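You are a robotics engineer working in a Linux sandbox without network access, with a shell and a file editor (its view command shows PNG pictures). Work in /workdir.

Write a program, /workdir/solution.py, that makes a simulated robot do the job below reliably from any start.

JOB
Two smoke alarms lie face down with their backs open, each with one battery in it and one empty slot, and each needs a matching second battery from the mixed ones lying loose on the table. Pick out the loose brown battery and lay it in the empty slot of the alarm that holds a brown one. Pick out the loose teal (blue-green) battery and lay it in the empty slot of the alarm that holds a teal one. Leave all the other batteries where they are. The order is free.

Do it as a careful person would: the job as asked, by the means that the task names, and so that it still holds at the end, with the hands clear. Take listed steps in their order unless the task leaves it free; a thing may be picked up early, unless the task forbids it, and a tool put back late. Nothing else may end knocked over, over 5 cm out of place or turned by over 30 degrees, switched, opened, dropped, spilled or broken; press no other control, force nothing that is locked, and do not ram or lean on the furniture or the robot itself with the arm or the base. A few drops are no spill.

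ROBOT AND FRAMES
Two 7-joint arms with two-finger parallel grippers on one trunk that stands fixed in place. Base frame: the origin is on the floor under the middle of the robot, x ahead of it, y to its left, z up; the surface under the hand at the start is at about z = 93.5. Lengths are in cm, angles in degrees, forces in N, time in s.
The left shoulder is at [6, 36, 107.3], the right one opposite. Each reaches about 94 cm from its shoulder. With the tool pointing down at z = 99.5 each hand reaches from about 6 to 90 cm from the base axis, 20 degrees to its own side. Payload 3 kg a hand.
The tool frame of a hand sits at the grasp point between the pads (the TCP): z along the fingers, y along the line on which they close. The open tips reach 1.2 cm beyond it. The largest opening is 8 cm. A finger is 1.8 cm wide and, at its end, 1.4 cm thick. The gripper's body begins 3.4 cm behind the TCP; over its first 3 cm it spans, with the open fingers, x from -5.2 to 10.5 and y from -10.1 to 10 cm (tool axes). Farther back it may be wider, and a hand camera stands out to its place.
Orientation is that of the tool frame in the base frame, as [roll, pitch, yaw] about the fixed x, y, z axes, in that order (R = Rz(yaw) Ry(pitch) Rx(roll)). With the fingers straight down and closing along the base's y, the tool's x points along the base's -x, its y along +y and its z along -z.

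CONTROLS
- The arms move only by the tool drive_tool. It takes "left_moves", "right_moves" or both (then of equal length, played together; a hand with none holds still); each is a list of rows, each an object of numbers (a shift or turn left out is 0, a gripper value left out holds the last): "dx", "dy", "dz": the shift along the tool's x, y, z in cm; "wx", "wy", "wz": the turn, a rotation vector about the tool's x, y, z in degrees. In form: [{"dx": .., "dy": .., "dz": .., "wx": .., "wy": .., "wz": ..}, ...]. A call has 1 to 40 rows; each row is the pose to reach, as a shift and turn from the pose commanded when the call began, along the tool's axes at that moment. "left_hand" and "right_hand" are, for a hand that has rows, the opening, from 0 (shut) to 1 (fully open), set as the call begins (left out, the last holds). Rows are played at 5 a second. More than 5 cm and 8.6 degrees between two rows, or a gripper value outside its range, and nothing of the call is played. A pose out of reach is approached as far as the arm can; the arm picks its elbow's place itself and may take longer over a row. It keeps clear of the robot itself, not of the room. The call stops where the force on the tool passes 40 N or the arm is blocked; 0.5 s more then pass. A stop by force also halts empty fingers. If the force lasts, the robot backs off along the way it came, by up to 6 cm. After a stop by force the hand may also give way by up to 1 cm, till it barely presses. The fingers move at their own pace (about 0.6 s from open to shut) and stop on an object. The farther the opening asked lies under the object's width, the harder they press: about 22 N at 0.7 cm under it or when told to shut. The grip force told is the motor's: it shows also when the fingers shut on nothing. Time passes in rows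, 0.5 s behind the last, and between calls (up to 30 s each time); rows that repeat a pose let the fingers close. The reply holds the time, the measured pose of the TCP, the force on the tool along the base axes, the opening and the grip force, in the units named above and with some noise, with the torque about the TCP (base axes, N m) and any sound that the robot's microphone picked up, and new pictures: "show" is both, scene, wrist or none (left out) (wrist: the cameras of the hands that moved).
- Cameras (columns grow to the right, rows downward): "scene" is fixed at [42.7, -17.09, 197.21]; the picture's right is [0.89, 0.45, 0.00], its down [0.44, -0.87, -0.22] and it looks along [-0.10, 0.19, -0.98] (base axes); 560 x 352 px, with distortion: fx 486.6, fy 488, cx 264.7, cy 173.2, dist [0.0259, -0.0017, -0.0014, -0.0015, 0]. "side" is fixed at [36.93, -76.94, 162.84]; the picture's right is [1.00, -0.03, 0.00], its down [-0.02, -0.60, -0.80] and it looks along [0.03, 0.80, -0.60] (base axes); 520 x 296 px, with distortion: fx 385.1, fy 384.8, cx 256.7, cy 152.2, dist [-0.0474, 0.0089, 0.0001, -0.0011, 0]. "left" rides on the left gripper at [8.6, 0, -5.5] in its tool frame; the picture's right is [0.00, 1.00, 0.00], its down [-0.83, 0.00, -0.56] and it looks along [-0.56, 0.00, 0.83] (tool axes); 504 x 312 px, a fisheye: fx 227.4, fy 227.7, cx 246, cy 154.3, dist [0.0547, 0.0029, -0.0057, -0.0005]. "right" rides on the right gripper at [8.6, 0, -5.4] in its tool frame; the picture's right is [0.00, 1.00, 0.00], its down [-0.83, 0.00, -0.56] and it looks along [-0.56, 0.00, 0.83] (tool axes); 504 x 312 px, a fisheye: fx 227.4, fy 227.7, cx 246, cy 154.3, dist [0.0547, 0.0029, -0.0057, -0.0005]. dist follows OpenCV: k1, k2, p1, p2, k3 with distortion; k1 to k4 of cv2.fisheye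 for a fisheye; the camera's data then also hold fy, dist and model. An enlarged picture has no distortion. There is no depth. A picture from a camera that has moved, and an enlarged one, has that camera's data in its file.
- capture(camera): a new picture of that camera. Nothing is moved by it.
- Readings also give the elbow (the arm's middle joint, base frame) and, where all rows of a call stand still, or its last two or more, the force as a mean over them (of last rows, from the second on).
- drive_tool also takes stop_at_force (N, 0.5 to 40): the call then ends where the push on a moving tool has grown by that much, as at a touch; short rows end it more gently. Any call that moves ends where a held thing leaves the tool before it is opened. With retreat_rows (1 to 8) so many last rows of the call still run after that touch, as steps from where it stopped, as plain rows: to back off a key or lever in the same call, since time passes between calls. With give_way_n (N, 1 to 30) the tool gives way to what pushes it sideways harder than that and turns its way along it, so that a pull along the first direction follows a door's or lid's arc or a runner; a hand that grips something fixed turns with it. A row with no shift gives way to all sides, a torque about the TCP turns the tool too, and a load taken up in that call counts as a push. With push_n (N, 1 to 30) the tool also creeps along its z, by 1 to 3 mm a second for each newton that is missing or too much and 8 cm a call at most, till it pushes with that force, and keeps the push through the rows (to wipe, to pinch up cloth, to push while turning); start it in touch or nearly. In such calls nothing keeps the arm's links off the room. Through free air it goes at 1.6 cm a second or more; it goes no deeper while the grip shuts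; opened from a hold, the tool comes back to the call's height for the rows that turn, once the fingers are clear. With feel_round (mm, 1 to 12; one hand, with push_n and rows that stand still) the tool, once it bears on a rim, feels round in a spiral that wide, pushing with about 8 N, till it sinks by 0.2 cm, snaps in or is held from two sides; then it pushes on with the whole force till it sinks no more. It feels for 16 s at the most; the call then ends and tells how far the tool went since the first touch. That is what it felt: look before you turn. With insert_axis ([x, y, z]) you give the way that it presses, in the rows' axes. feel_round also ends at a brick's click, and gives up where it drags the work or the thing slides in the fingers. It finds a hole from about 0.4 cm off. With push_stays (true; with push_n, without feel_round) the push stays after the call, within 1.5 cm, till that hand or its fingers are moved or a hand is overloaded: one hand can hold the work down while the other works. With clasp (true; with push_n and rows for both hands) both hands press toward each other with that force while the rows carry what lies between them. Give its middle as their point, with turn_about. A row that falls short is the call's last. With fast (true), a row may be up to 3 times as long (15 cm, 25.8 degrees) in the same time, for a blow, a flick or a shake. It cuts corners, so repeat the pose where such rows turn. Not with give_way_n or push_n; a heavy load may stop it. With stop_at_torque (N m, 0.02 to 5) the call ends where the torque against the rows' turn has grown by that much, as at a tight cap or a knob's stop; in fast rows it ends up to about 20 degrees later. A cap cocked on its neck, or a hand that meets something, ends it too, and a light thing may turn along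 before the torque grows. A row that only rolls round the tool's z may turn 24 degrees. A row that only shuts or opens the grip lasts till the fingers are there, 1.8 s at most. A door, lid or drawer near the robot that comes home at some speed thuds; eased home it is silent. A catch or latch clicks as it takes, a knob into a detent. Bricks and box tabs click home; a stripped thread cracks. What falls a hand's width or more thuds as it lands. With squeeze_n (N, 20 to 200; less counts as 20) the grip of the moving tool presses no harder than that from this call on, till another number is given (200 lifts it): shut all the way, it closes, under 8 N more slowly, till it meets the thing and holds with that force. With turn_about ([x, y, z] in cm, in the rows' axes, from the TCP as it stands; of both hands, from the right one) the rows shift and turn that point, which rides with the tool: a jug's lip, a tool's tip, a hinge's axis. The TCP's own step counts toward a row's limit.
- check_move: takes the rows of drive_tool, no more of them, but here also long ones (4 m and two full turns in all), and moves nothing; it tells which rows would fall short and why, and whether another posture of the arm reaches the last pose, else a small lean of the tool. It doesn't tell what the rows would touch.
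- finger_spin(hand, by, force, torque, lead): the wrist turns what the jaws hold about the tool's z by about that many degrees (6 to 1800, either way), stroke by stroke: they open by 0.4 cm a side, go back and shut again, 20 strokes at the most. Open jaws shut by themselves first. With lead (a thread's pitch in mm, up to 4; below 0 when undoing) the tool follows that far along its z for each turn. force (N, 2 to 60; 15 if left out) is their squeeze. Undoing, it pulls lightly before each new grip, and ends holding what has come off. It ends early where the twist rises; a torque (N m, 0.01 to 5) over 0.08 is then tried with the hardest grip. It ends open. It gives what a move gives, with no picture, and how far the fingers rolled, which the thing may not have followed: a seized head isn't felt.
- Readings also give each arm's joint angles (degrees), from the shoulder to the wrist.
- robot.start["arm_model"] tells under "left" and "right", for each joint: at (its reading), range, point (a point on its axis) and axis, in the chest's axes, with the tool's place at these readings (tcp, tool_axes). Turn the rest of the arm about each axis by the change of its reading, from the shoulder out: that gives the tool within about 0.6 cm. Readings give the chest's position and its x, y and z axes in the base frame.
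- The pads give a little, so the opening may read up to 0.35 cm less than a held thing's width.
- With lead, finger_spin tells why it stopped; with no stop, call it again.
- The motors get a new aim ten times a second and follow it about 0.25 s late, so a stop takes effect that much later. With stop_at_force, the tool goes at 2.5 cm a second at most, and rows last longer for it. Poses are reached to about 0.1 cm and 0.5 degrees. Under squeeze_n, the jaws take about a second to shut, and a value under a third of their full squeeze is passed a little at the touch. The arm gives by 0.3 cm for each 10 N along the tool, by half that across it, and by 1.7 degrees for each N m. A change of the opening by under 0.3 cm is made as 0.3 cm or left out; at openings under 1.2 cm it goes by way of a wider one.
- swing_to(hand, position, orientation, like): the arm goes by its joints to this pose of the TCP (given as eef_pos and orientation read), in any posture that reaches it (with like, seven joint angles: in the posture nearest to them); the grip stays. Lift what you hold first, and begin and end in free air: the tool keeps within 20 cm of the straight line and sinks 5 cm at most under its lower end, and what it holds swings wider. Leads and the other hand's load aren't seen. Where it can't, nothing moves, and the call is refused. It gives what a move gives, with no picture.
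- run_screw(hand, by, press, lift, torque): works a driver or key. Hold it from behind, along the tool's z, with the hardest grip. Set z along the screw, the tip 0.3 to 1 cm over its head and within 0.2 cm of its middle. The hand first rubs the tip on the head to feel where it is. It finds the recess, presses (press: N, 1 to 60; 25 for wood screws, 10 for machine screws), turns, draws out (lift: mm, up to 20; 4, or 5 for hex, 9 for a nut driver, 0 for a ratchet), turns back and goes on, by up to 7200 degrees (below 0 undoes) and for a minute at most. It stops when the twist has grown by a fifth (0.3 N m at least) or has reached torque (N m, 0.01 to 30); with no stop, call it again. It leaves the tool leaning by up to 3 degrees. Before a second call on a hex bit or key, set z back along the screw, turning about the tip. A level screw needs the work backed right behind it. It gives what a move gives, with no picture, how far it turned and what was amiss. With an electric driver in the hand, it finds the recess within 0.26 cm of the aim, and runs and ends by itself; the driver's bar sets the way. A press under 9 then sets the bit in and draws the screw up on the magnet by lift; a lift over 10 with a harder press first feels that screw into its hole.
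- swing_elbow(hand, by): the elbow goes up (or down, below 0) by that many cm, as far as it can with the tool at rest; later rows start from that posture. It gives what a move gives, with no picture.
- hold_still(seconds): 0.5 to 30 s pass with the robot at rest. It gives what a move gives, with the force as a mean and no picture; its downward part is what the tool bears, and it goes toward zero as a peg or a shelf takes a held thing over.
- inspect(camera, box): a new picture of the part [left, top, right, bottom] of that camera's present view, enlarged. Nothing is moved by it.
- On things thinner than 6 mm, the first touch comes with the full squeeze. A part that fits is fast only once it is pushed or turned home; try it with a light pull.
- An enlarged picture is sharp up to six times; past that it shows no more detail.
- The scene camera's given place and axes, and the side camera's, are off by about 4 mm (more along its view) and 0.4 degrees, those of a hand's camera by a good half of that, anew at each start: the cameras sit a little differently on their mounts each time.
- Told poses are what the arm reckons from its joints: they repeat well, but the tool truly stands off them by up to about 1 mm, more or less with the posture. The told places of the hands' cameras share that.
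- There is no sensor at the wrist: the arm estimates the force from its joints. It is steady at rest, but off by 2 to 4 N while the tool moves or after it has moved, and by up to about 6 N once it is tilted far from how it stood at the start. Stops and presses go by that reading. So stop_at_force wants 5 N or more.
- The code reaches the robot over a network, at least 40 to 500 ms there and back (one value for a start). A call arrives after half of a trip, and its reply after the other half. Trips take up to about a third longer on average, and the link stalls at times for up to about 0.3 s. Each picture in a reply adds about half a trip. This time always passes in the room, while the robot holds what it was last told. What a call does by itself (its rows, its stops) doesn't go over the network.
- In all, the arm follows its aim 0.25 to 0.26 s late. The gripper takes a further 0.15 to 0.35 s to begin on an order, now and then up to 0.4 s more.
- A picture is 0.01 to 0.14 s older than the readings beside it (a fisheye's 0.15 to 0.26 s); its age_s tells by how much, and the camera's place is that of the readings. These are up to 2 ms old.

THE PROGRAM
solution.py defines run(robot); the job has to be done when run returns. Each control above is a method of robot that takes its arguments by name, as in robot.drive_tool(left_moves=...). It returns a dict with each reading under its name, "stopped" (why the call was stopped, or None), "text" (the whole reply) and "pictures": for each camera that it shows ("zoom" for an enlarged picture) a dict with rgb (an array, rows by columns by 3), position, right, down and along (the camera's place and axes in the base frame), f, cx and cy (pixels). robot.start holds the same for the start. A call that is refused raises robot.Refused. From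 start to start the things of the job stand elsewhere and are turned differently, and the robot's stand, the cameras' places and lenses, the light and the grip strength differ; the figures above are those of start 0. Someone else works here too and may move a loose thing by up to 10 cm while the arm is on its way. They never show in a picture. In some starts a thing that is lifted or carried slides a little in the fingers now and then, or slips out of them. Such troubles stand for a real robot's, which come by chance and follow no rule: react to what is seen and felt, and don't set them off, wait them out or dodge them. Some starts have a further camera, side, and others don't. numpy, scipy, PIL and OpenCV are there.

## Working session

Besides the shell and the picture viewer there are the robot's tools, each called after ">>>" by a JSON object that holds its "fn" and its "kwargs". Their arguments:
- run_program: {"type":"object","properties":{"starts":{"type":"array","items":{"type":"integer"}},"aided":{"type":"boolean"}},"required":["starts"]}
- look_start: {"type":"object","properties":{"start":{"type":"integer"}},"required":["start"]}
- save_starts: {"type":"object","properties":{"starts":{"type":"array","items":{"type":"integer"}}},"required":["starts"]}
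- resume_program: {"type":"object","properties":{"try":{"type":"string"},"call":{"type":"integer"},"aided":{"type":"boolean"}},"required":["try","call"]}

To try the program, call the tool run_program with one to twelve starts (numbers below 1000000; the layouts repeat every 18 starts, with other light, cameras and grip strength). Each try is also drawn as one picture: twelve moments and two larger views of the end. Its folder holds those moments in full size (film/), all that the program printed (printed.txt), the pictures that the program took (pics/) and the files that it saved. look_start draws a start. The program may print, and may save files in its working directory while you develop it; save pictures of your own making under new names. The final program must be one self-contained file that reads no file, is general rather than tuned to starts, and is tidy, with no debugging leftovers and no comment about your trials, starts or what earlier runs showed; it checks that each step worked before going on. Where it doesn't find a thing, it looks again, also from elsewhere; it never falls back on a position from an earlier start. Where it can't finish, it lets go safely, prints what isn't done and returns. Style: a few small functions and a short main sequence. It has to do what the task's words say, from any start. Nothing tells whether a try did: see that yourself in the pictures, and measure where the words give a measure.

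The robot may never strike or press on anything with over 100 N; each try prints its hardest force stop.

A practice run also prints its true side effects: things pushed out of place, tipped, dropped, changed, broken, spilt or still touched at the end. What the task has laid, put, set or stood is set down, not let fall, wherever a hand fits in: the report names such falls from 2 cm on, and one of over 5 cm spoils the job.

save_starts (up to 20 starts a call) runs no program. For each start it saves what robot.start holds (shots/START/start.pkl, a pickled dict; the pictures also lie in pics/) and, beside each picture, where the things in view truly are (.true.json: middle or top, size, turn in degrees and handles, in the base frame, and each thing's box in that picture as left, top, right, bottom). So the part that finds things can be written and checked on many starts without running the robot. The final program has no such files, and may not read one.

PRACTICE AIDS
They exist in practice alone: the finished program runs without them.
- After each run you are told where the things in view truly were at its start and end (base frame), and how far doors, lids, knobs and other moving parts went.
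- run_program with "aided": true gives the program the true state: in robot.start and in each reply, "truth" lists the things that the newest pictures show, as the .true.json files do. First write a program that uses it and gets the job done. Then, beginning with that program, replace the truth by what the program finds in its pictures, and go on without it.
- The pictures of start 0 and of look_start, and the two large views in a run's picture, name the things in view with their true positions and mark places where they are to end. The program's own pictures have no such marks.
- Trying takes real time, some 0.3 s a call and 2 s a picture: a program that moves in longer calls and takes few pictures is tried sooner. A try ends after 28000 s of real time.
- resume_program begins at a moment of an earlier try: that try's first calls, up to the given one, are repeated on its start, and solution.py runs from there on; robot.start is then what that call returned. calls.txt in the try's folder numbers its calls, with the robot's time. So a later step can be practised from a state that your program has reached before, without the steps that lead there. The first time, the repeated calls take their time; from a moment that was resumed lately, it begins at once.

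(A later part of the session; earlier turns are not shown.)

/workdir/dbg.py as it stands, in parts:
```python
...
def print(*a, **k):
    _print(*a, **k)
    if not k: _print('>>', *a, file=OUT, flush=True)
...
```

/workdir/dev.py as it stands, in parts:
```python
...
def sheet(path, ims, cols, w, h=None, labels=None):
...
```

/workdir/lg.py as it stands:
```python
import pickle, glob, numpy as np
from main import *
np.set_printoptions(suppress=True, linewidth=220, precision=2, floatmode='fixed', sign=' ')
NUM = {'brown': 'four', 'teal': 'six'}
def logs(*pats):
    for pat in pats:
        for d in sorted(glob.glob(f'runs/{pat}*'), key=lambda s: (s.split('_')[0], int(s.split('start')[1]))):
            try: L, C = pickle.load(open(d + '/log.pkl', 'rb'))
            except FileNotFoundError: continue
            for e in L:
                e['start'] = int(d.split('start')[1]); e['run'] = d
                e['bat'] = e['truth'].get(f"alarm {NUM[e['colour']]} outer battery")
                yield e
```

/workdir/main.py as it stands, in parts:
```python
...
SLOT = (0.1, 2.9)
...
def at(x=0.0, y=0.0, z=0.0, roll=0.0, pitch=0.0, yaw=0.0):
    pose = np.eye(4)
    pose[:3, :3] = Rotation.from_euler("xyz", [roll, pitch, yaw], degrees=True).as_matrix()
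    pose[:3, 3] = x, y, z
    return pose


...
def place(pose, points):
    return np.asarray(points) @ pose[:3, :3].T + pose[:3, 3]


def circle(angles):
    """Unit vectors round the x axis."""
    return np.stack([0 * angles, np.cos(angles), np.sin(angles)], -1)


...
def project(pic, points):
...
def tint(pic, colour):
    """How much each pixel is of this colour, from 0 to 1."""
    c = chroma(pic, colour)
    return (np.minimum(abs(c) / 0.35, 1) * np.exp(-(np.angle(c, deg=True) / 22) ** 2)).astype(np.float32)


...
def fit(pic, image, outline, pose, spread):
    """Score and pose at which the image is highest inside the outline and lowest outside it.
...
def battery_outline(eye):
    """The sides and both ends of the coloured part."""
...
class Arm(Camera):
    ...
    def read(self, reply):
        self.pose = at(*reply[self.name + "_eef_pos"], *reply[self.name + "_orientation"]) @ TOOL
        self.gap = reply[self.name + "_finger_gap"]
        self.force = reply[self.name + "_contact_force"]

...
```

>>> {"fn": "run_program", "kwargs": {"starts": [27,28,29,30,31,32,33,34,35,1036]}}

```text
start 27: the program ran to its end; ended at 114 s after 84 calls; force stops 1, the hardest at 40 N; side effects: none; picture: runs/013_start27/film.png
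truly, at the start (base frame, cm): alarm four outer battery middle [30.3, 2.5, 94.2], turned 10.0 degrees; alarm four outer battery slot top [50.1, -7.1, 96.3], turned -90.0 degrees; alarm six outer battery middle [40.2, 23.6, 94.2], turned -149.0 degrees; alarm six outer battery slot top [50.1, 17.9, 96.3], turned -90.0 degrees; alarm four inner battery middle [49.9, -8.7, 97.0], turned -180.0 degrees; number four smoke alarm middle [50.0, -10.0, 95.8], turned -90.0 degrees; alarm four outer battery slot spring middle [47.5, -7.1, 96.9], slid to -0.0 (shut 0.0, open 0.4); alarm back plate middle [60.0, -28.0, 93.8], turned -90.0 degrees; alarm six outer battery slot spring middle [47.5, 17.9, 96.9], slid to -0.0 (shut 0.0, open 0.4); alarm six inner battery middle [49.9, 16.3, 97.0], turned -180.0 degrees; load button middle [62.4, 25.4, 95.8], slid to -0.0 (shut 0.0, open 0.2); number six smoke alarm middle [50.0, 15.0, 95.8], turned -90.0 degrees; battery tester middle [65.0, 27.0, 95.4], turned -86.0 degrees; spent battery middle [45.0, 2.5, 94.2], turned -50.0 degrees; number five smoke alarm middle [77.0, -31.6, 96.0], turned -78.0 degrees; number one smoke alarm middle [87.1, -10.9, 96.0], turned -73.0 degrees
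truly, at the end (base frame, cm): alarm four outer battery middle [50.2, -7.1, 97.0], turned -1.0 degrees; alarm four outer battery slot top [50.1, -7.2, 96.3], turned -91.0 degrees; alarm six outer battery middle [50.2, 17.9, 97.0], turned 0.0 degrees; alarm six outer battery slot top [50.2, 17.9, 96.3], turned -90.0 degrees; pen middle [58.0, 52.0, 94.0], turned -78.0 degrees; new battery box front clip middle [68.1, -56.0, 97.9], turned to -0.0 degrees (shut 0.0, open 95.0); empty battery carton middle [65.5, 58.5, 95.0], turned -76.0 degrees; test record pad middle [59.0, 70.0, 93.8], turned -87.0 degrees; alarm back plate middle [60.0, -28.0, 93.8], turned -90.0 degrees; new battery box left clip middle [73.3, -47.1, 97.9], turned to -0.0 degrees (shut 0.0, open 95.0); new battery box lid middle [73.7, -55.8, 98.7], turned -87.0 degrees; alarm six outer battery slot spring middle [47.4, 17.9, 96.9], slid to 0.21 (shut 0.0, open 0.4); new battery middle [72.1, -51.4, 94.5], turned 3.0 degrees; load button middle [62.4, 25.4, 95.8], slid to -0.0 (shut 0.0, open 0.2); new battery middle [72.1, -52.9, 94.5], turned -177.0 degrees; new battery middle [72.2, -54.4, 94.5], turned 3.0 degrees
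truly, parts that move: alarm four outer battery slot spring slides from 0 (shut) to 4 (open) mm: -0 at the start, -0 to 2.2 on the way, 2.2 at the end; alarm six outer battery slot spring slides from 0 (shut) to 4 (open) mm: -0 at the start, -0 to 2.2 on the way, 2.1 at the end; load button slides from 0 (shut) to 2 (open) mm: -0 at the start, -0 to -0 on the way, -0 at the end; new battery box front clip turns from 0 (shut) to 95 (open) degrees: -0 at the start, -0 to -0 on the way, -0 at the end; new battery box left clip turns from 0 (shut) to 95 (open) degrees: -0 at the start, -0 to -0 on the way, -0 at the end; alarm four inner battery slot spring slides from 0 (shut) to 4 (open) mm: 2 at the start, 2 to 2.2 on the way, 2 at the end; alarm six inner battery slot spring slides from 0 (shut) to 4 (open) mm: 2.1 at the start, 2.1 to 2.2 on the way, 2.1 at the end
The brown battery is in its slot.
The teal battery is in its slot.

start 28: the program ran to its end; ended at 136 s after 82 calls; force stops 0; side effects: none; picture: runs/013_start28/film.png
truly, at the start (base frame, cm): alarm four outer battery middle [27.6, 15.2, 94.2], turned 73.0 degrees; alarm four outer battery slot top [50.1, -12.1, 96.3], turned -90.0 degrees; alarm six outer battery middle [42.8, 19.6, 94.2], turned 66.0 degrees; alarm six outer battery slot top [50.1, 12.9, 96.3], turned -90.0 degrees; load button middle [62.4, 20.4, 95.8], slid to -0.0 (shut 0.0, open 0.2); battery tester middle [65.0, 22.0, 95.4], turned -86.0 degrees; pen middle [58.0, 47.0, 94.0], turned -78.0 degrees; alarm four inner battery middle [49.9, -13.7, 97.0], turned -180.0 degrees; number four smoke alarm middle [50.0, -15.0, 95.8], turned -90.0 degrees; alarm six inner battery middle [49.9,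 11.3, 97.0], turned -180.0 degrees; number six smoke alarm middle [50.0, 10.0, 95.8], turned -90.0 degrees; paint brush middle [76.0, 38.0, 94.3], turned -28.0 degrees; spent battery middle [45.0, -2.5, 94.2], turned -50.0 degrees; empty battery carton middle [65.5, 53.5, 95.0], turned -76.0 degrees; new battery middle [33.0, -15.0, 94.2], turned -20.0 degrees; rechargeable battery middle [74.0, 51.0, 94.2], turned -11.0 degrees
truly, at the end (base frame, cm): alarm four outer battery middle [50.5, -12.0, 97.0], turned -2.0 degrees; alarm four outer battery slot top [50.5, -11.9, 96.3], turned -93.0 degrees; alarm six outer battery middle [50.3, 12.9, 97.0], turned -1.0 degrees; alarm six outer battery slot top [50.3, 12.9, 96.3], turned -91.0 degrees; pen middle [58.0, 47.0, 94.0], turned -78.0 degrees; test record pad middle [59.0, 65.0, 93.8], turned -87.0 degrees; empty battery carton middle [65.5, 53.5, 95.0], turned -76.0 degrees; alarm back plate middle [60.0, -33.0, 93.8], turned -90.0 degrees; new battery box front clip middle [68.1, -61.0, 97.9], turned to -0.0 degrees (shut 0.0, open 95.0); new battery box lid middle [73.7, -60.7, 98.7], turned -87.0 degrees; new battery middle [72.1, -56.4, 94.5], turned 3.0 degrees; new battery middle [72.5, -54.9, 94.5], turned 3.0 degrees; new battery middle [72.1, -57.9, 94.5], turned -177.0 degrees; new battery middle [72.2, -59.3, 94.5], turned 3.0 degrees; rechargeable battery middle [74.0, 51.0, 94.2], turned -11.0 degrees; new battery middle [72.3, -62.3, 94.5], turned 3.0 degrees
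truly, parts that move: load button slides from 0 (shut) to 2 (open) mm: -0 at the start, -0 to -0 on the way, -0 at the end; new battery box front clip turns from 0 (shut) to 95 (open) degrees: -0 at the start, -0 to -0 on the way, -0 at the end; new battery box left clip turns from 0 (shut) to 95 (open) degrees: -0 at the start, -0 to -0 on the way, -0 at the end; alarm six test button slides from 0 (shut) to 1 (open) mm: -0 at the start, -0 to -0 on the way, -0 at the end; alarm four outer battery slot spring slides from 0 (shut) to 4 (open) mm: -0 at the start, -0 to 2.2 on the way, 2.2 at the end; alarm four inner battery slot spring slides from 0 (shut) to 4 (open) mm: 2 at the start, 2 to 2.2 on the way, 2 at the end; alarm six outer battery slot spring slides from 0 (shut) to 4 (open) mm: -0 at the start, -0 to 2.2 on the way, 2.1 at the end; alarm six inner battery slot spring slides from 0 (shut) to 4 (open) mm: 2.1 at the start, 2.1 to 2.2 on the way, 2.1 at the end
The brown battery is in its slot.
The teal battery is in its slot.

start 29: the program ran to its end; ended at 114 s after 83 calls; force stops 0; side effects: none; picture: runs/013_start29/film.png
truly, at the start (base frame, cm): alarm four outer battery middle [39.6, -24.1, 94.2], turned -122.0 degrees; alarm four outer battery slot top [50.1, -12.1, 96.3], turned -90.0 degrees; alarm six outer battery middle [30.0, 19.1, 94.2], turned 11.0 degrees; alarm six outer battery slot top [50.1, 12.9, 96.3], turned -90.0 degrees; alarm six outer battery slot spring middle [47.5, 12.9, 96.9], slid to -0.0 (shut 0.0, open 0.4); alarm six inner battery middle [49.9, 11.3, 97.0], turned -180.0 degrees; number six smoke alarm middle [50.0, 10.0, 95.8], turned -90.0 degrees; load button middle [62.4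, 20.4, 95.8], slid to -0.0 (shut 0.0, open 0.2); alarm four inner battery middle [49.9, -13.7, 97.0], turned -180.0 degrees; number four smoke alarm middle [50.0, -15.0, 95.8], turned -90.0 degrees; alarm back plate middle [60.0, -33.0, 93.8], turned -90.0 degrees; alarm four outer battery slot spring middle [47.5, -12.1, 96.9], slid to -0.0 (shut 0.0, open 0.4); battery tester middle [65.0, 22.0, 95.4], turned -86.0 degrees; number five smoke alarm middle [77.0, -36.5, 96.0], turned -78.0 degrees; rechargeable battery middle [33.0, 10.0, 94.2], turned 30.0 degrees; spent battery middle [45.0, -2.5, 94.2], turned -50.0 degrees
truly, at the end (base frame, cm): alarm four outer battery middle [50.3, -12.1, 97.0], turned -1.0 degrees; alarm four outer battery slot top [50.3, -12.0, 96.3], turned -91.0 degrees; alarm six outer battery middle [50.4, 12.9, 97.0], turned -1.0 degrees; alarm six outer battery slot top [50.4, 12.9, 96.3], turned -91.0 degrees; pen middle [58.0, 47.0, 94.0], turned -78.0 degrees; test record pad middle [59.0, 65.0, 93.8], turned -87.0 degrees; empty battery carton middle [65.5, 53.5, 95.0], turned -76.0 degrees; alarm back plate middle [60.0, -33.0, 93.8], turned -90.0 degrees; new battery box front clip middle [68.1, -61.0, 97.9], turned to -0.0 degrees (shut 0.0, open 95.0); new battery box left clip middle [73.4, -52.1, 97.9], turned to -0.0 degrees (shut 0.0, open 95.0); new battery box lid middle [73.7, -60.7, 98.7], turned -87.0 degrees; new battery middle [72.1, -56.4, 94.5], turned 3.0 degrees; new battery middle [72.5, -54.9, 94.5], turned 3.0 degrees; new battery middle [72.1, -57.9, 94.5], turned -177.0 degrees; new battery middle [72.2, -59.3, 94.5], turned 3.0 degrees; rechargeable battery middle [74.0, 51.0, 94.2], turned -11.0 degrees
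truly, parts that move: alarm six outer battery slot spring slides from 0 (shut) to 4 (open) mm: -0 at the start, -0 to 2.2 on the way, 2.1 at the end; load button slides from 0 (shut) to 2 (open) mm: -0 at the start, -0 to -0 on the way, -0 at the end; alarm four outer battery slot spring slides from 0 (shut) to 4 (open) mm: -0 at the start, -0 to 2.2 on the way, 2.2 at the end; new battery box left clip turns from 0 (shut) to 95 (open) degrees: -0 at the start, -0 to -0 on the way, -0 at the end; new battery box front clip turns from 0 (shut) to 95 (open) degrees: -0 at the start, -0 to -0 on the way, -0 at the end; alarm four inner battery slot spring slides from 0 (shut) to 4 (open) mm: 2 at the start, 2 to 2.2 on the way, 2 at the end; alarm four test button slides from 0 (shut) to 1 (open) mm: -0 at the start, -0 to -0 on the way, -0 at the end; alarm six inner battery slot spring slides from 0 (shut) to 4 (open) mm: 2.1 at the start, 2.1 to 2.2 on the way, 2.1 at the end
The brown battery is in its slot.
The teal battery is in its slot.

start 30: the program ran to its end; ended at 136 s after 82 calls; force stops 0; side effects: none; picture: runs/013_start30/film.png
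truly, at the start (base frame, cm): alarm four outer battery middle [23.1, -8.5, 94.2], turned -6.0 degrees; alarm four outer battery slot top [45.1, -17.1, 96.3], turned -90.0 degrees; alarm six outer battery middle [29.1, 15.0, 94.2], turned 141.0 degrees; alarm six outer battery slot top [45.1, 7.9, 96.3], turned -90.0 degrees; alarm four inner battery middle [44.9, -18.7, 97.0], turned -180.0 degrees; number four smoke alarm middle [45.0, -20.0, 95.8], turned -90.0 degrees; load button middle [57.4, 15.4, 95.8], slid to -0.0 (shut 0.0, open 0.2); battery tester middle [60.0, 17.0, 95.4], turned -86.0 degrees; paint brush middle [71.0, 33.0, 94.3], turned -28.0 degrees; pen middle [53.0, 42.0, 94.0], turned -78.0 degrees; alarm back plate middle [55.0, -38.0, 93.8], turned -90.0 degrees; empty battery carton middle [60.5, 48.5, 95.0], turned -76.0 degrees; rechargeable battery middle [69.0, 46.0, 94.2], turned -11.0 degrees; spent battery middle [40.0, -7.5, 94.2], turned -50.0 degrees; aerosol cap middle [90.0, 30.0, 108.6], turned -75.0 degrees; new battery middle [28.0, -20.0, 94.2], turned -20.0 degrees
truly, at the end (base frame, cm): alarm four outer battery middle [45.3, -17.0, 97.0], turned -1.0 degrees; alarm four outer battery slot top [45.3, -16.9, 96.3], turned -91.0 degrees; alarm six outer battery middle [45.2, 7.9, 97.0], turned 0.0 degrees; alarm six outer battery slot top [45.2, 7.9, 96.3], turned -90.0 degrees; pen middle [53.0, 42.0, 94.0], turned -78.0 degrees; test record pad middle [54.0, 60.0, 93.8], turned -87.0 degrees; alarm back plate middle [55.0, -38.0, 93.8], turned -90.0 degrees; empty battery carton middle [60.5, 48.5, 95.0], turned -76.0 degrees; new battery box front clip middle [63.1, -66.0, 97.9], turned to -0.0 degrees (shut 0.0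, open 95.0); rubber stamp middle [65.0, 65.5, 97.4], turned -98.0 degrees; number four smoke alarm middle [45.1, -19.8, 95.8], turned -91.0 degrees; new battery box lid middle [68.7, -65.8, 98.7], turned -87.0 degrees; new battery middle [67.5, -59.9, 94.5], turned 3.0 degrees; new battery middle [67.1, -61.4, 94.5], turned 3.0 degrees; rechargeable battery middle [69.0, 46.0, 94.2], turned -11.0 degrees; alarm four inner battery middle [45.0, -18.5, 97.0], turned 179.0 degrees
truly, parts that move: load button slides from 0 (shut) to 2 (open) mm: -0 at the start, -0 to -0 on the way, -0 at the end; new battery box front clip turns from 0 (shut) to 95 (open) degrees: -0 at the start, -0 to -0 on the way, -0 at the end; alarm six outer battery slot spring slides from 0 (shut) to 4 (open) mm: -0 at the start, -0 to 2.2 on the way, 2.1 at the end; alarm four outer battery slot spring slides from 0 (shut) to 4 (open) mm: -0 at the start, -0 to 2.2 on the way, 2.2 at the end; alarm four inner battery slot spring slides from 0 (shut) to 4 (open) mm: 2 at the start, 2 to 2.2 on the way, 2 at the end; new battery box left clip turns from 0 (shut) to 95 (open) degrees: -0 at the start, -0 to -0 on the way, -0 at the end; alarm six inner battery slot spring slides from 0 (shut) to 4 (open) mm: 2.1 at the start, 2.1 to 2.2 on the way, 2.1 at the end
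The brown battery is in its slot.
The teal battery is in its slot.

start 31: the program ran to its end; ended at 113 s after 83 calls; force stops 0; side effects: none; picture: runs/013_start31/film.png
truly, at the start (base frame, cm): alarm four outer battery middle [39.3, -28.5, 94.2], turned 76.0 degrees; alarm four outer battery slot top [45.1, -12.1, 96.3], turned -90.0 degrees; alarm six outer battery middle [28.7, -3.5, 94.2], turned 101.0 degrees; alarm six outer battery slot top [45.1, 12.9, 96.3], turned -90.0 degrees; load button middle [57.4, 20.4, 95.8], slid to -0.0 (shut 0.0, open 0.2); alarm six inner battery middle [44.9, 11.3, 97.0], turned -180.0 degrees; alarm six outer battery slot spring middle [42.5, 12.9, 96.9], slid to -0.0 (shut 0.0, open 0.4); battery tester middle [60.0, 22.0, 95.4], turned -86.0 degrees; number six smoke alarm middle [45.0, 10.0, 95.8], turned -90.0 degrees; number four smoke alarm middle [45.0, -15.0, 95.8], turned -90.0 degrees; alarm four inner battery middle [44.9, -13.7, 97.0], turned -180.0 degrees; alarm back plate middle [55.0, -33.0, 93.8], turned -90.0 degrees; alarm four outer battery slot spring middle [42.5, -12.1, 96.9], slid to -0.0 (shut 0.0, open 0.4); alarm back plate middle [70.0, 5.0, 93.8], turned -90.0 degrees; new battery middle [28.0, -15.0, 94.2], turned -20.0 degrees; spent battery middle [40.0, -2.5, 94.2], turned -50.0 degrees
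truly, at the end (base frame, cm): alarm four outer battery middle [45.3, -12.0, 97.0], turned -1.0 degrees; alarm four outer battery slot top [45.3, -12.0, 96.3], turned -91.0 degrees; alarm six outer battery middle [45.2, 13.0, 97.0], turned 1.0 degrees; alarm six outer battery slot top [45.2, 13.0, 96.3], turned -90.0 degrees; pen middle [53.0, 47.0, 94.0], turned -78.0 degrees; test record pad middle [54.0, 65.0, 93.8], turned -87.0 degrees; new battery box front clip middle [63.1, -61.0, 97.9], turned to -0.0 degrees (shut 0.0, open 95.0); alarm back plate middle [55.0, -33.0, 93.8], turned -90.0 degrees; new battery box lid middle [68.7, -60.7, 98.7], turned -87.0 degrees; new battery middle [67.1, -56.4, 94.5], turned 3.0 degrees; new battery middle [67.5, -54.9, 94.5], turned 3.0 degrees; new battery middle [67.1, -57.9, 94.5], turned -177.0 degrees; new battery middle [67.2, -59.3, 94.5], turned 3.0 degrees; rechargeable battery middle [69.0, 51.0, 94.2], turned -11.0 degrees; new battery middle [67.3, -62.3, 94.5], turned 3.0 degrees; new battery box middle [68.7, -60.7, 96.1], turned -87.0 degrees
truly, parts that move: load button slides from 0 (shut) to 2 (open) mm: -0 at the start, -0 to -0 on the way, -0 at the end; alarm six outer battery slot spring slides from 0 (shut) to 4 (open) mm: -0 at the start, -0 to 2.1 on the way, 2.1 at the end; alarm four outer battery slot spring slides from 0 (shut) to 4 (open) mm: -0 at the start, -0 to 2.2 on the way, 2.2 at the end; new battery box front clip turns from 0 (shut) to 95 (open) degrees: -0 at the start, -0 to -0 on the way, -0 at the end; new battery box left clip turns from 0 (shut) to 95 (open) degrees: -0 at the start, -0 to -0 on the way, -0 at the end; alarm four inner battery slot spring slides from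 0 (shut) to 4 (open) mm: 2 at the start, 2 to 2.2 on the way, 2 at the end; alarm six test button slides from 0 (shut) to 1 (open) mm: -0 at the start, -0 to -0 on the way, -0 at the end; alarm six inner battery slot spring slides from 0 (shut) to 4 (open) mm: 2.1 at the start, 2.1 to 2.2 on the way, 2.1 at the end
The brown battery is in its slot.
The teal battery is in its slot.

start 32: the program ran to its end; ended at 112 s after 86 calls; force stops 0; side effects: none; picture: runs/013_start32/film.png
truly, at the start (base frame, cm): alarm four outer battery middle [40.3, -27.3, 94.2], turned -174.0 degrees; alarm four outer battery slot top [55.1, -12.1, 96.3], turned -90.0 degrees; alarm six outer battery middle [59.4, -4.8, 94.2], turned -117.0 degrees; alarm six outer battery slot top [55.1, 12.9, 96.3], turned -90.0 degrees; alarm six inner battery middle [54.9, 11.3, 97.0], turned -180.0 degrees; number six smoke alarm middle [55.0, 10.0, 95.8], turned -90.0 degrees; alarm back plate middle [65.0, -33.0, 93.8], turned -90.0 degrees; number four smoke alarm middle [55.0, -15.0, 95.8], turned -90.0 degrees; rechargeable battery middle [38.0, 10.0, 94.2], turned 30.0 degrees; alarm four inner battery middle [54.9, -13.7, 97.0], turned -180.0 degrees; load button middle [67.4, 20.4, 95.8], slid to -0.0 (shut 0.0, open 0.2); spent battery middle [50.0, -2.5, 94.2], turned -50.0 degrees; battery tester middle [70.0, 22.0, 95.4], turned -86.0 degrees; new battery middle [38.0, -15.0, 94.2], turned -20.0 degrees; new battery box left clip middle [78.4, -52.1, 97.9], turned to -0.0 degrees (shut 0.0, open 95.0); new battery box front clip middle [73.1, -61.0, 97.9], turned to -0.0 degrees (shut 0.0, open 95.0)
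truly, at the end (base frame, cm): alarm four outer battery middle [55.3, -12.1, 97.0], turned -1.0 degrees; alarm four outer battery slot top [55.3, -12.1, 96.3], turned -91.0 degrees; alarm six outer battery middle [55.3, 13.0, 97.0], turned 0.0 degrees; alarm six outer battery slot top [55.2, 13.0, 96.3], turned -90.0 degrees; pen middle [63.0, 47.0, 94.0], turned -78.0 degrees; empty battery carton middle [70.5, 53.5, 95.0], turned -76.0 degrees; alarm back plate middle [65.0, -33.0, 93.8], turned -90.0 degrees; new battery box front clip middle [73.1, -61.0, 97.9], turned to -0.0 degrees (shut 0.0, open 95.0); new battery middle [38.0, -15.0, 94.2], turned -20.0 degrees
truly, parts that move: load button slides from 0 (shut) to 2 (open) mm: -0 at the start, -0 to -0 on the way, -0 at the end; new battery box left clip turns from 0 (shut) to 95 (open) degrees: -0 at the start, -0 to -0 on the way, -0 at the end; new battery box front clip turns from 0 (shut) to 95 (open) degrees: -0 at the start, -0 to -0 on the way, -0 at the end; alarm four outer battery slot spring slides from 0 (shut) to 4 (open) mm: -0 at the start, -0 to 2.2 on the way, 2.2 at the end; alarm four inner battery slot spring slides from 0 (shut) to 4 (open) mm: 2 at the start, 2 to 2.2 on the way, 2 at the end; alarm six outer battery slot spring slides from 0 (shut) to 4 (open) mm: -0 at the start, -0 to 2.2 on the way, 2.1 at the end; alarm six inner battery slot spring slides from 0 (shut) to 4 (open) mm: 2.1 at the start, 2.1 to 2.2 on the way, 2.1 at the end
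The brown battery is in its slot.
The teal battery is in its slot.

start 33: the program ran to its end; ended at 116 s after 82 calls; force stops 0; side effects: none; picture: runs/013_start33/film.png
truly, at the start (base frame, cm): alarm four outer battery middle [27.8, -21.5, 94.2], turned 107.0 degrees; alarm four outer battery slot top [45.1, -12.1, 96.3], turned -90.0 degrees; alarm six outer battery middle [39.3, 23.9, 94.2], turned -44.0 degrees; alarm six outer battery slot top [45.1, 12.9, 96.3], turned -90.0 degrees; alarm four inner battery middle [44.9, -13.7, 97.0], turned -180.0 degrees; number four smoke alarm middle [45.0, -15.0, 95.8], turned -90.0 degrees; load button middle [57.4, 20.4, 95.8], slid to -0.0 (shut 0.0, open 0.2); alarm four outer battery slot spring middle [42.5, -12.1, 96.9], slid to -0.0 (shut 0.0, open 0.4); battery tester middle [60.0, 22.0, 95.4], turned -86.0 degrees; alarm back plate middle [55.0, -33.0, 93.8], turned -90.0 degrees; alarm six inner battery middle [44.9, 11.3, 97.0], turned -180.0 degrees; alarm six outer battery slot spring middle [42.5, 12.9, 96.9], slid to -0.0 (shut 0.0, open 0.4); number six smoke alarm middle [45.0, 10.0, 95.8], turned -90.0 degrees; number one smoke alarm middle [82.1, -15.9, 96.0], turned -73.0 degrees; number five smoke alarm middle [72.0, -36.6, 96.0], turned -78.0 degrees; spent battery middle [40.0, -2.5, 94.2], turned -50.0 degrees
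truly, at the end (base frame, cm): alarm four outer battery middle [45.3, -12.0, 97.0], turned -1.0 degrees; alarm four outer battery slot top [45.3, -11.9, 96.3], turned -91.0 degrees; alarm six outer battery middle [45.2, 12.8, 97.0], turned 0.0 degrees; alarm six outer battery slot top [45.2, 12.8, 96.3], turned -90.0 degrees; pen middle [53.0, 47.0, 94.0], turned -78.0 degrees; empty battery carton middle [60.5, 53.5, 95.0], turned -76.0 degrees; test record pad middle [54.0, 65.0, 93.8], turned -87.0 degrees; new battery box front clip middle [63.1, -61.0, 97.9], turned to -0.0 degrees (shut 0.0, open 95.0); alarm back plate middle [55.0, -33.0, 93.8], turned -90.0 degrees; new battery box lid middle [68.7, -60.8, 98.7], turned -87.0 degrees; new battery middle [67.1, -56.4, 94.5], turned 3.0 degrees; new battery middle [67.5, -54.9, 94.5], turned 3.0 degrees; new battery middle [67.1, -57.9, 94.5], turned -177.0 degrees; new battery middle [67.2, -59.4, 94.5], turned 3.0 degrees; rechargeable battery middle [69.0, 51.0, 94.2], turned -11.0 degrees; new battery middle [67.3, -62.3, 94.5], turned 3.0 degrees
truly, parts that move: load button slides from 0 (shut) to 2 (open) mm: -0 at the start, -0 to -0 on the way, -0 at the end; alarm four outer battery slot spring slides from 0 (shut) to 4 (open) mm: -0 at the start, -0 to 2.2 on the way, 2.2 at the end; alarm six outer battery slot spring slides from 0 (shut) to 4 (open) mm: -0 at the start, -0 to 2.2 on the way, 2.1 at the end; new battery box front clip turns from 0 (shut) to 95 (open) degrees: -0 at the start, -0 to -0 on the way, -0 at the end; new battery box left clip turns from 0 (shut) to 95 (open) degrees: -0 at the start, -0 to -0 on the way, -0 at the end; alarm four inner battery slot spring slides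 from 0 (shut) to 4 (open) mm: 2 at the start, 2 to 2.2 on the way, 2 at the end; alarm six inner battery slot spring slides from 0 (shut) to 4 (open) mm: 2.1 at the start, 2.1 to 2.2 on the way, 2.1 at the end
The brown battery is in its slot.
The teal battery is in its slot.

start 34: the program ran to its end; ended at 117 s after 86 calls; force stops 0; side effects: none; picture: runs/013_start34/film.png
truly, at the start (base frame, cm): alarm four outer battery middle [34.5, -0.4, 94.2], turned -74.0 degrees; alarm four outer battery slot top [55.1, -12.1, 96.3], turned -90.0 degrees; alarm six outer battery middle [44.9, 4.7, 94.2], turned 144.0 degrees; alarm six outer battery slot top [55.1, 12.9, 96.3], turned -90.0 degrees; alarm six outer battery slot spring middle [52.5, 12.9, 96.9], slid to -0.0 (shut 0.0, open 0.4); alarm six inner battery middle [54.9, 11.3, 97.0], turned -180.0 degrees; number six smoke alarm middle [55.0, 10.0, 95.8], turned -90.0 degrees; load button middle [67.4, 20.4, 95.8], slid to -0.0 (shut 0.0, open 0.2); alarm four inner battery middle [54.9, -13.7, 97.0], turned -180.0 degrees; number four smoke alarm middle [55.0, -15.0, 95.8], turned -90.0 degrees; alarm back plate middle [65.0, -33.0, 93.8], turned -90.0 degrees; alarm four outer battery slot spring middle [52.5, -12.1, 96.9], slid to -0.0 (shut 0.0, open 0.4); battery tester middle [70.0, 22.0, 95.4], turned -86.0 degrees; number five smoke alarm middle [82.0, -36.6, 96.0], turned -78.0 degrees; rechargeable battery middle [38.0, 10.0, 94.2], turned 30.0 degrees; spent battery middle [50.0, -2.5, 94.2], turned -50.0 degrees
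truly, at the end (base frame, cm): alarm four outer battery middle [55.3, -12.1, 97.0], turned -1.0 degrees; alarm four outer battery slot top [55.3, -12.1, 96.3], turned -91.0 degrees; alarm six outer battery middle [55.3, 13.1, 97.0], turned -1.0 degrees; alarm six outer battery slot top [55.3, 13.0, 96.3], turned -91.0 degrees; pen middle [63.0, 47.0, 94.0], turned -78.0 degrees; test record pad middle [64.0, 65.0, 93.8], turned -87.0 degrees; empty battery carton middle [70.5, 53.5, 95.0], turned -76.0 degrees; alarm back plate middle [65.0, -33.0, 93.8], turned -90.0 degrees; new battery middle [38.0, -15.0, 94.2], turned -20.0 degrees
truly, parts that move: alarm six outer battery slot spring slides from 0 (shut) to 4 (open) mm: -0 at the start, -0 to 2.2 on the way, 2.1 at the end; load button slides from 0 (shut) to 2 (open) mm: -0 at the start, -0 to -0 on the way, -0 at the end; alarm four outer battery slot spring slides from 0 (shut) to 4 (open) mm: -0 at the start, -0 to 2.2 on the way, 2.2 at the end; new battery box left clip turns from 0 (shut) to 95 (open) degrees: -0 at the start, -0 to -0 on the way, -0 at the end; new battery box front clip turns from 0 (shut) to 95 (open) degrees: -0 at the start, -0 to -0 on the way, -0 at the end; alarm four inner battery slot spring slides from 0 (shut) to 4 (open) mm: 2 at the start, 2 to 2.2 on the way, 2 at the end; alarm six inner battery slot spring slides from 0 (shut) to 4 (open) mm: 2.1 at the start, 2.1 to 2.2 on the way, 2.1 at the end
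The brown battery is in its slot.
The teal battery is in its slot.

start 35: the program ran to its end; ended at 114 s after 86 calls; force stops 0; side effects: none; picture: runs/013_start35/film.png
truly, at the start (base frame, cm): alarm four outer battery middle [28.1, 3.1, 94.2], turned 173.0 degrees; alarm four outer battery slot top [50.1, -12.1, 96.3], turned -90.0 degrees; alarm six outer battery middle [56.2, 0.8, 94.2], turned 127.0 degrees; alarm six outer battery slot top [50.1, 12.9, 96.3], turned -90.0 degrees; alarm four inner battery middle [49.9, -13.7, 97.0], turned -180.0 degrees; number four smoke alarm middle [50.0, -15.0, 95.8], turned -90.0 degrees; alarm four outer battery slot spring middle [47.5, -12.1, 96.9], slid to -0.0 (shut 0.0, open 0.4); alarm back plate middle [60.0, -33.0, 93.8], turned -90.0 degrees; load button middle [62.4, 20.4, 95.8], slid to -0.0 (shut 0.0, open 0.2); spent battery middle [45.0, -2.5, 94.2], turned -50.0 degrees; new battery middle [33.0, -15.0, 94.2], turned -20.0 degrees; battery tester middle [65.0, 22.0, 95.4], turned -86.0 degrees; paint brush middle [76.0, 38.0, 94.3], turned -28.0 degrees; aerosol cap middle [95.0, 35.0, 108.6], turned -75.0 degrees; alarm six inner battery middle [49.9, 11.3, 97.0], turned -180.0 degrees; alarm six outer battery slot spring middle [47.5, 12.9, 96.9], slid to -0.0 (shut 0.0, open 0.4)
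truly, at the end (base frame, cm): alarm four outer battery middle [50.3, -12.1, 97.0], turned -1.0 degrees; alarm four outer battery slot top [50.3, -12.0, 96.3], turned -91.0 degrees; alarm six outer battery middle [50.3, 13.1, 97.0], turned 0.0 degrees; alarm six outer battery slot top [50.3, 13.0, 96.3], turned -90.0 degrees; pen middle [58.0, 47.0, 94.0], turned -78.0 degrees; test record pad middle [59.0, 65.0, 93.8], turned -87.0 degrees; empty battery carton middle [65.5, 53.5, 95.0], turned -76.0 degrees; alarm back plate middle [60.0, -33.0, 93.8], turned -90.0 degrees; new battery box lid middle [73.7, -60.8, 98.7], turned -87.0 degrees; new battery middle [72.1, -56.4, 94.5], turned 3.0 degrees; new battery middle [72.5, -54.9, 94.5], turned 3.0 degrees; new battery middle [72.1, -57.9, 94.5], turned -177.0 degrees; new battery middle [72.2, -59.4, 94.5], turned 3.0 degrees; rechargeable battery middle [74.0, 51.0, 94.2], turned -11.0 degrees; new battery middle [72.3, -62.3, 94.5], turned 3.0 degrees; new battery box middle [73.7, -60.8, 96.1], turned -87.0 degrees
truly, parts that move: alarm four outer battery slot spring slides from 0 (shut) to 4 (open) mm: -0 at the start, -0 to 2.2 on the way, 2.2 at the end; load button slides from 0 (shut) to 2 (open) mm: -0 at the start, -0 to -0 on the way, -0 at the end; alarm six outer battery slot spring slides from 0 (shut) to 4 (open) mm: -0 at the start, -0 to 2.1 on the way, 2.1 at the end; new battery box front clip turns from 0 (shut) to 95 (open) degrees: -0 at the start, -0 to -0 on the way, -0 at the end; new battery box left clip turns from 0 (shut) to 95 (open) degrees: -0 at the start, -0 to -0 on the way, -0 at the end; alarm four inner battery slot spring slides from 0 (shut) to 4 (open) mm: 2 at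 the start, 2 to 2.2 on the way, 2 at the end; alarm six inner battery slot spring slides from 0 (shut) to 4 (open) mm: 2.1 at the start, 2.1 to 2.2 on the way, 2.1 at the end
The brown battery is in its slot.
The teal battery is in its slot.

start 1036: the program ran to its end; ended at 111 s after 83 calls; force stops 0; side effects: none; picture: runs/013_start1036/film.png
truly, at the start (base frame, cm): alarm four outer battery middle [27.6, 15.2, 94.2], turned 73.0 degrees; alarm four outer battery slot top [50.1, -12.1, 96.3], turned -90.0 degrees; alarm six outer battery middle [42.8, 19.6, 94.2], turned 66.0 degrees; alarm six outer battery slot top [50.1, 12.9, 96.3], turned -90.0 degrees; alarm four inner battery middle [49.9, -13.7, 97.0], turned -180.0 degrees; number four smoke alarm middle [50.0, -15.0, 95.8], turned -90.0 degrees; spent battery middle [45.0, -2.5, 94.2], turned -50.0 degrees; number six smoke alarm middle [50.0, 10.0, 95.8], turned -90.0 degrees; alarm six inner battery middle [49.9, 11.3, 97.0], turned -180.0 degrees; new battery middle [33.0, -15.0, 94.2], turned -20.0 degrees; alarm back plate middle [60.0, -33.0, 93.8], turned -90.0 degrees; alarm six outer battery slot spring middle [47.5, 12.9, 96.9], slid to -0.0 (shut 0.0, open 0.4); pen middle [58.0, 47.0, 94.0], turned -78.0 degrees; load button middle [62.4, 20.4, 95.8], slid to -0.0 (shut 0.0, open 0.2); alarm back plate middle [75.0, 5.0, 93.8], turned -90.0 degrees; battery tester middle [65.0, 22.0, 95.4], turned -86.0 degrees
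truly, at the end (base frame, cm): alarm four outer battery middle [50.3, -12.0, 97.0], turned -2.0 degrees; alarm four outer battery slot top [50.2, -12.1, 96.3], turned -92.0 degrees; alarm six outer battery middle [50.3, 12.9, 97.0], turned -1.0 degrees; alarm six outer battery slot top [50.3, 12.9, 96.3], turned -91.0 degrees; pen middle [58.0, 47.0, 94.0], turned -78.0 degrees; test record pad middle [59.0, 65.0, 93.8], turned -87.0 degrees; empty battery carton middle [65.5, 53.5, 95.0], turned -76.0 degrees; alarm back plate middle [60.0, -33.0, 93.8], turned -90.0 degrees; new battery box front clip middle [68.1, -61.0, 97.9], turned to -0.0 degrees (shut 0.0, open 95.0); new battery box lid middle [73.7, -60.7, 98.7], turned -87.0 degrees; new battery middle [72.1, -56.4, 94.5], turned 3.0 degrees; new battery middle [72.5, -54.9, 94.5], turned 3.0 degrees; new battery middle [72.1, -57.9, 94.5], turned -177.0 degrees; new battery middle [72.2, -59.3, 94.5], turned 3.0 degrees; rechargeable battery middle [74.0, 51.0, 94.2], turned -11.0 degrees; new battery middle [72.3, -62.3, 94.5], turned 3.0 degrees
truly, parts that move: alarm six outer battery slot spring slides from 0 (shut) to 4 (open) mm: -0 at the start, -0 to 2.2 on the way, 2.1 at the end; load button slides from 0 (shut) to 2 (open) mm: -0 at the start, -0 to -0 on the way, -0 at the end; new battery box front clip turns from 0 (shut) to 95 (open) degrees: -0 at the start, -0 to -0 on the way, -0 at the end; new battery box left clip turns from 0 (shut) to 95 (open) degrees: -0 at the start, -0 to -0 on the way, -0 at the end; alarm six test button slides from 0 (shut) to 1 (open) mm: -0 at the start, -0 to -0 on the way, -0 at the end; alarm four inner battery slot spring slides from 0 (shut) to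 4 (open) mm: 2 at the start, 2 to 2.2 on the way, 2 at the end; alarm four outer battery slot spring slides from 0 (shut) to 4 (open) mm: -0 at the start, -0 to 2.2 on the way, 2.2 at the end; alarm six inner battery slot spring slides from 0 (shut) to 4 (open) mm: 2.1 at the start, 2.1 to 2.2 on the way, 2.1 at the end
The brown battery is in its slot.
The teal battery is in its slot.
```

```bash
cd /workdir; python - <<'E'
import re,glob,numpy as np
for d in sorted(glob.glob('runs/013_*')):
    t=open(d+'/log.txt').read(); out=[]
    for c in('brown','teal'):
        for pat in(f'loose {c} battery',f'alarm with a {c} battery'):
            P=np.array([[float(v) for v in m.split()] for m in re.findall(pat+r' \[([^\]]*)\]',t)])
            out.append('%d:%.1f'%(len(P),np.linalg.norm(P[:,:2]-P[0,:2],axis=1).max()))
    H=re.findall(r'in hand gap (\S+) \[\s*(\S+)[^\]]*\] seen (\S+) \[\s*(\S+)',t)
    print(d[5:],*out,'|',*['%s %+.2f(%s)'%(h[0],float(h[3])-float(h[1]),h[2]) for h in H],'|',*re.findall(r'pressed z (\S+) .*, (\S+)\]',t), re.findall(r'stopped in row \d+',t)[:1])
E
grep -h 'state [ls]' runs/01[23]_*/log.txt | tr -d '[]' | awk '{m=($2=="laid")?$4-($3>$5?$3:$5):$3-($4>$5?$4:$5); printf "%s %.2f(%.2f) ", substr($2,1,1), m, ($2=="laid")?$4:$3}'
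```

```text
013_start1036 2:0.6 4:0.7 2:0.7 4:0.7 | 1.29 +0.07(0.74) 1.29 +0.08(0.60) 1.29 +0.14(0.79) 1.29 +0.14(0.90) | ('98.94', '14.9') ('98.99', '19.3') []
013_start27 2:0.8 4:0.8 2:0.6 4:0.8 | 1.3 -0.03(0.81) 1.3 -0.03(0.53) 1.3 -0.06(0.85) 1.3 -0.07(0.94) | ('98.97', '1.1') ('98.99', '15.8') ['stopped in row 19']
013_start28 2:0.5 4:0.9 2:0.4 4:0.7 | 1.32 +0.09(0.48) 1.32 -0.02(0.65) 1.32 +0.08(0.87) 1.32 +0.08(0.95) | ('98.96', '19.0') ('98.93', '18.2') []
013_start29 2:0.4 4:0.4 2:0.4 4:0.4 | 1.29 +0.03(0.71) 1.29 -0.25(0.69) 1.29 -0.03(0.82) 1.29 -0.04(0.82) | ('98.97', '17.4') ('98.97', '14.8') []
013_start30 2:0.6 4:1.0 2:0.7 4:0.7 | 1.29 +0.73(0.20) 1.29 -0.01(0.58) 1.29 +0.00(0.82) 1.29 -0.02(0.75) | ('98.98', '21.9') ('98.97', '15.6') []
013_start31 2:0.7 4:0.7 2:0.6 4:0.7 | 1.29 -0.01(0.79) 1.29 +0.00(0.53) 1.29 -0.02(0.61) 1.29 -0.01(0.59) | ('99.00', '20.8') ('98.96', '15.9') []
013_start32 2:0.6 4:0.5 2:0.5 4:0.7 | 1.31 +0.07(0.79) 1.31 +0.08(0.62) 1.31 -0.13(0.87) 1.31 -0.12(0.95) | ('98.96', '16.9') ('98.95', '18.0') []
013_start33 2:0.7 4:1.0 2:0.8 4:0.8 | 1.3 -0.06(0.71) 1.3 -0.11(0.87) 1.3 -0.03(0.67) 1.3 -0.08(0.84) | ('99.00', '16.3') ('98.97', '21.5') []
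013_start34 2:0.5 4:0.6 2:0.4 4:0.5 | 1.3 +0.10(0.76) 1.3 +0.10(0.66) 1.3 +0.01(0.80) 1.3 +0.00(0.89) | ('98.99', '19.2') ('98.97', '20.5') []
013_start35 2:0.7 4:1.1 2:1.1 4:1.0 | 1.31 +0.14(0.70) 1.29 +0.13(0.48) 1.29 +0.03(0.42) 1.29 +0.74(0.37) | ('99.05', '20.3') ('98.93', '13.0') []
l 0.19(0.71) s 0.21(0.58) l 0.25(0.62) s 0.06(0.42) l 0.27(0.71) s 0.21(0.60) l 0.24(0.66) s 0.22(0.58) l 0.27(0.68) s 0.29(0.54) l 0.33(0.68) s 0.06(0.43) l 0.20(0.68) s 0.27(0.61) l 0.16(0.57) s 0.14(0.45) l 0.11(0.62) s 0.16(0.54) l 0.22(0.65) s 0.20(0.46) l 0.28(0.65) s 0.18(0.56) l 0.34(0.71) s 0.12(0.48) l 0.28(0.70) s 0.22(0.60) l 0.22(0.68) s 0.22(0.64) l 0.38(0.63) s 0.25(0.56) l 0.28(0.67) s 0.14(0.54) l 0.20(0.69) s 0.22(0.63) l 0.24(0.66) s 0.12(0.48) l 0.18(0.66) s 0.12(0.48) l 0.22(0.66) s 0.17(0.52) l 0.26(0.72) s 0.24(0.57) l 0.23(0.67) s 0.12(0.50) l 0.17(0.66) s 0.17(0.49) l 0.22(0.64) s 0.18(0.59) l 0.21(0.72) s 0.25(0.55) l 0.34(0.72) s 0.30(0.69) l 0.33(0.72) s 0.26(0.63) l 0.36(0.69) s 0.05(0.37) l 0.30(0.71) s 0.25(0.64) l 0.22(0.66) s 0.18(0.57) l 0.26(0.71) s 0.28(0.55) l 0.21(0.65) s 0.30(0.67) l 0.20(0.68) s 0.15(0.53) l 0.21(0.58) s 0.10(0.55) l 0.31(0.72) s 0.21(0.60) l 0.35(0.65) s 0.04(0.45) 
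```

View /workdir/runs/013_start27/film.png

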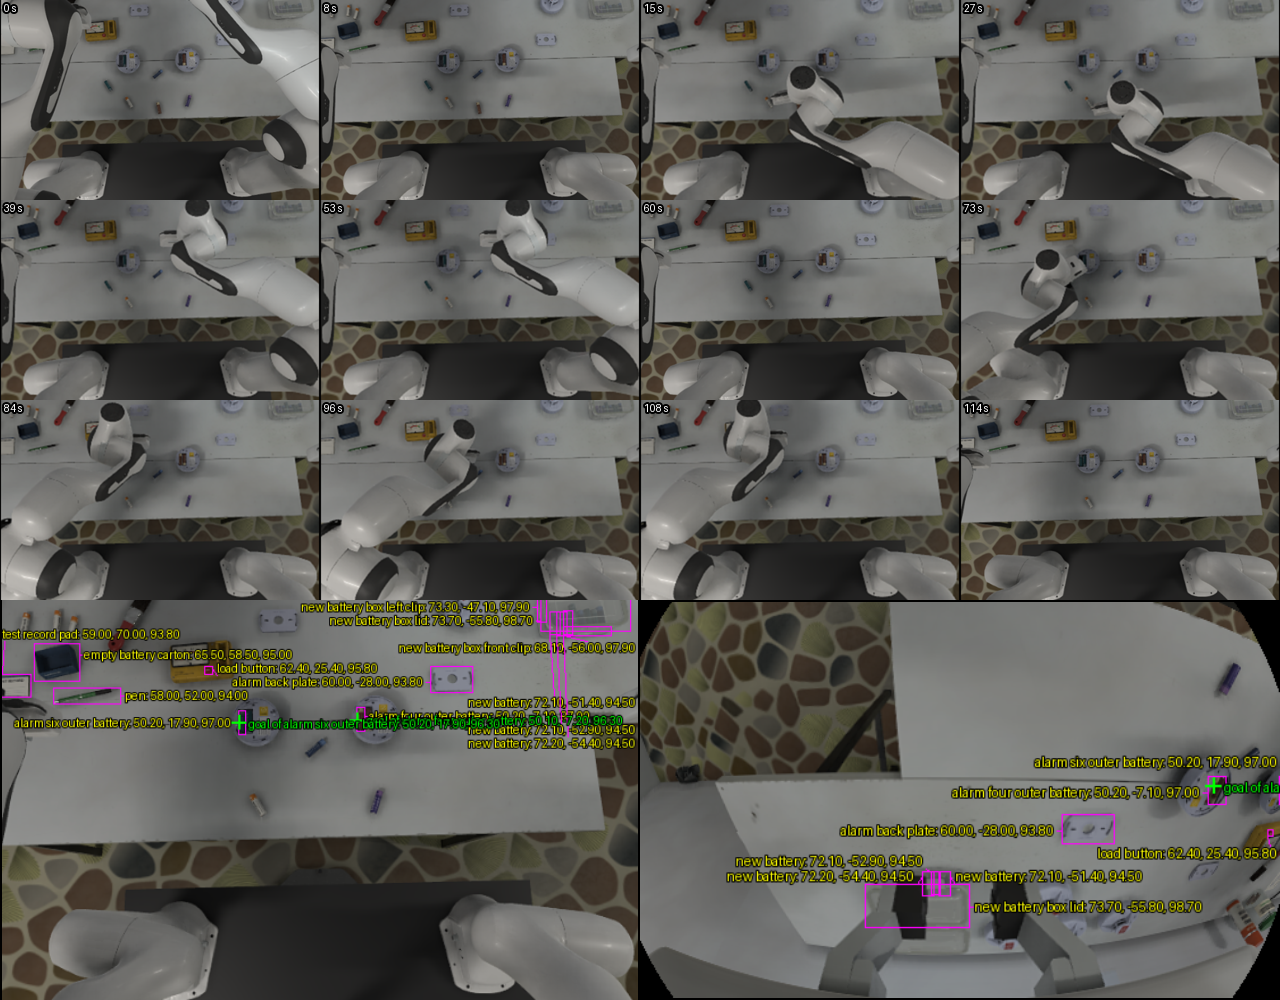

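```bash
cd /workdir && python - <<'E'
from lg import *
from dev import sheet
A=list(logs('012','013'))
H=[e for e in A if 'in_hand' in e and e['run'].startswith('runs/013') and (e['start'],e['colour']) in((30,'brown'),(35,'teal'),(29,'brown'))]
S=[e for e in A if e.get('state')=='seated' and e['cam']!='scene']
ims=[];lab=[]
for e in H:
    im=e['pic']['rgb'].astype(float); ims.append(im*190/np.percentile(im,97)); lab.append(f"{e['start']} {e['colour']}")
poses = {"seated": at(*SLOT, -0.8), "laid": at(*SLOT, -0.3, pitch=12), "perched": at(0.6, SLOT[1], -0.1, pitch=-18)}
R=[]
for e in S:
    pic=e['pic']; f=[fit(pic,3*tint(pic,e['colour']),battery_outline,e['alarm']@p,[0.04,0.08,0,0,0,1]) for p in poses.values()]
    R.append((f[0][0]-max(f[1][0],f[2][0]),e,f))
for m,e,f in sorted(R,key=lambda r:r[0])[:6]:
    pic=e['pic']; im=pic['rgb'].astype(float); im=np.clip(im*190/np.percentile(im,97),0,255).astype(np.uint8).copy()
    im=cv2.resize(im,None,fx=2,fy=2)
    P,_=battery_outline(place(inv(f[0][1]),pic['pose'][:3,3]))
    for u,v in project(pic,place(f[0][1],P)): cv2.circle(im,(int(2*u),int(2*v)),1,(0,255,0),-1)
    c=(2*project(pic,f[0][1][:3,3])).astype(int); im=cv2.copyMakeBorder(im,300,300,300,300,0)[c[1]+80:c[1]+520,c[0]+80:c[0]+520]
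    ims.append(im); lab.append(f"{e['start']} "+' '.join('%.2f'%x[0] for x in f))
sheet('v/weak.png',ims,6,260,260,lab)
E
```

```text
(no output)
```

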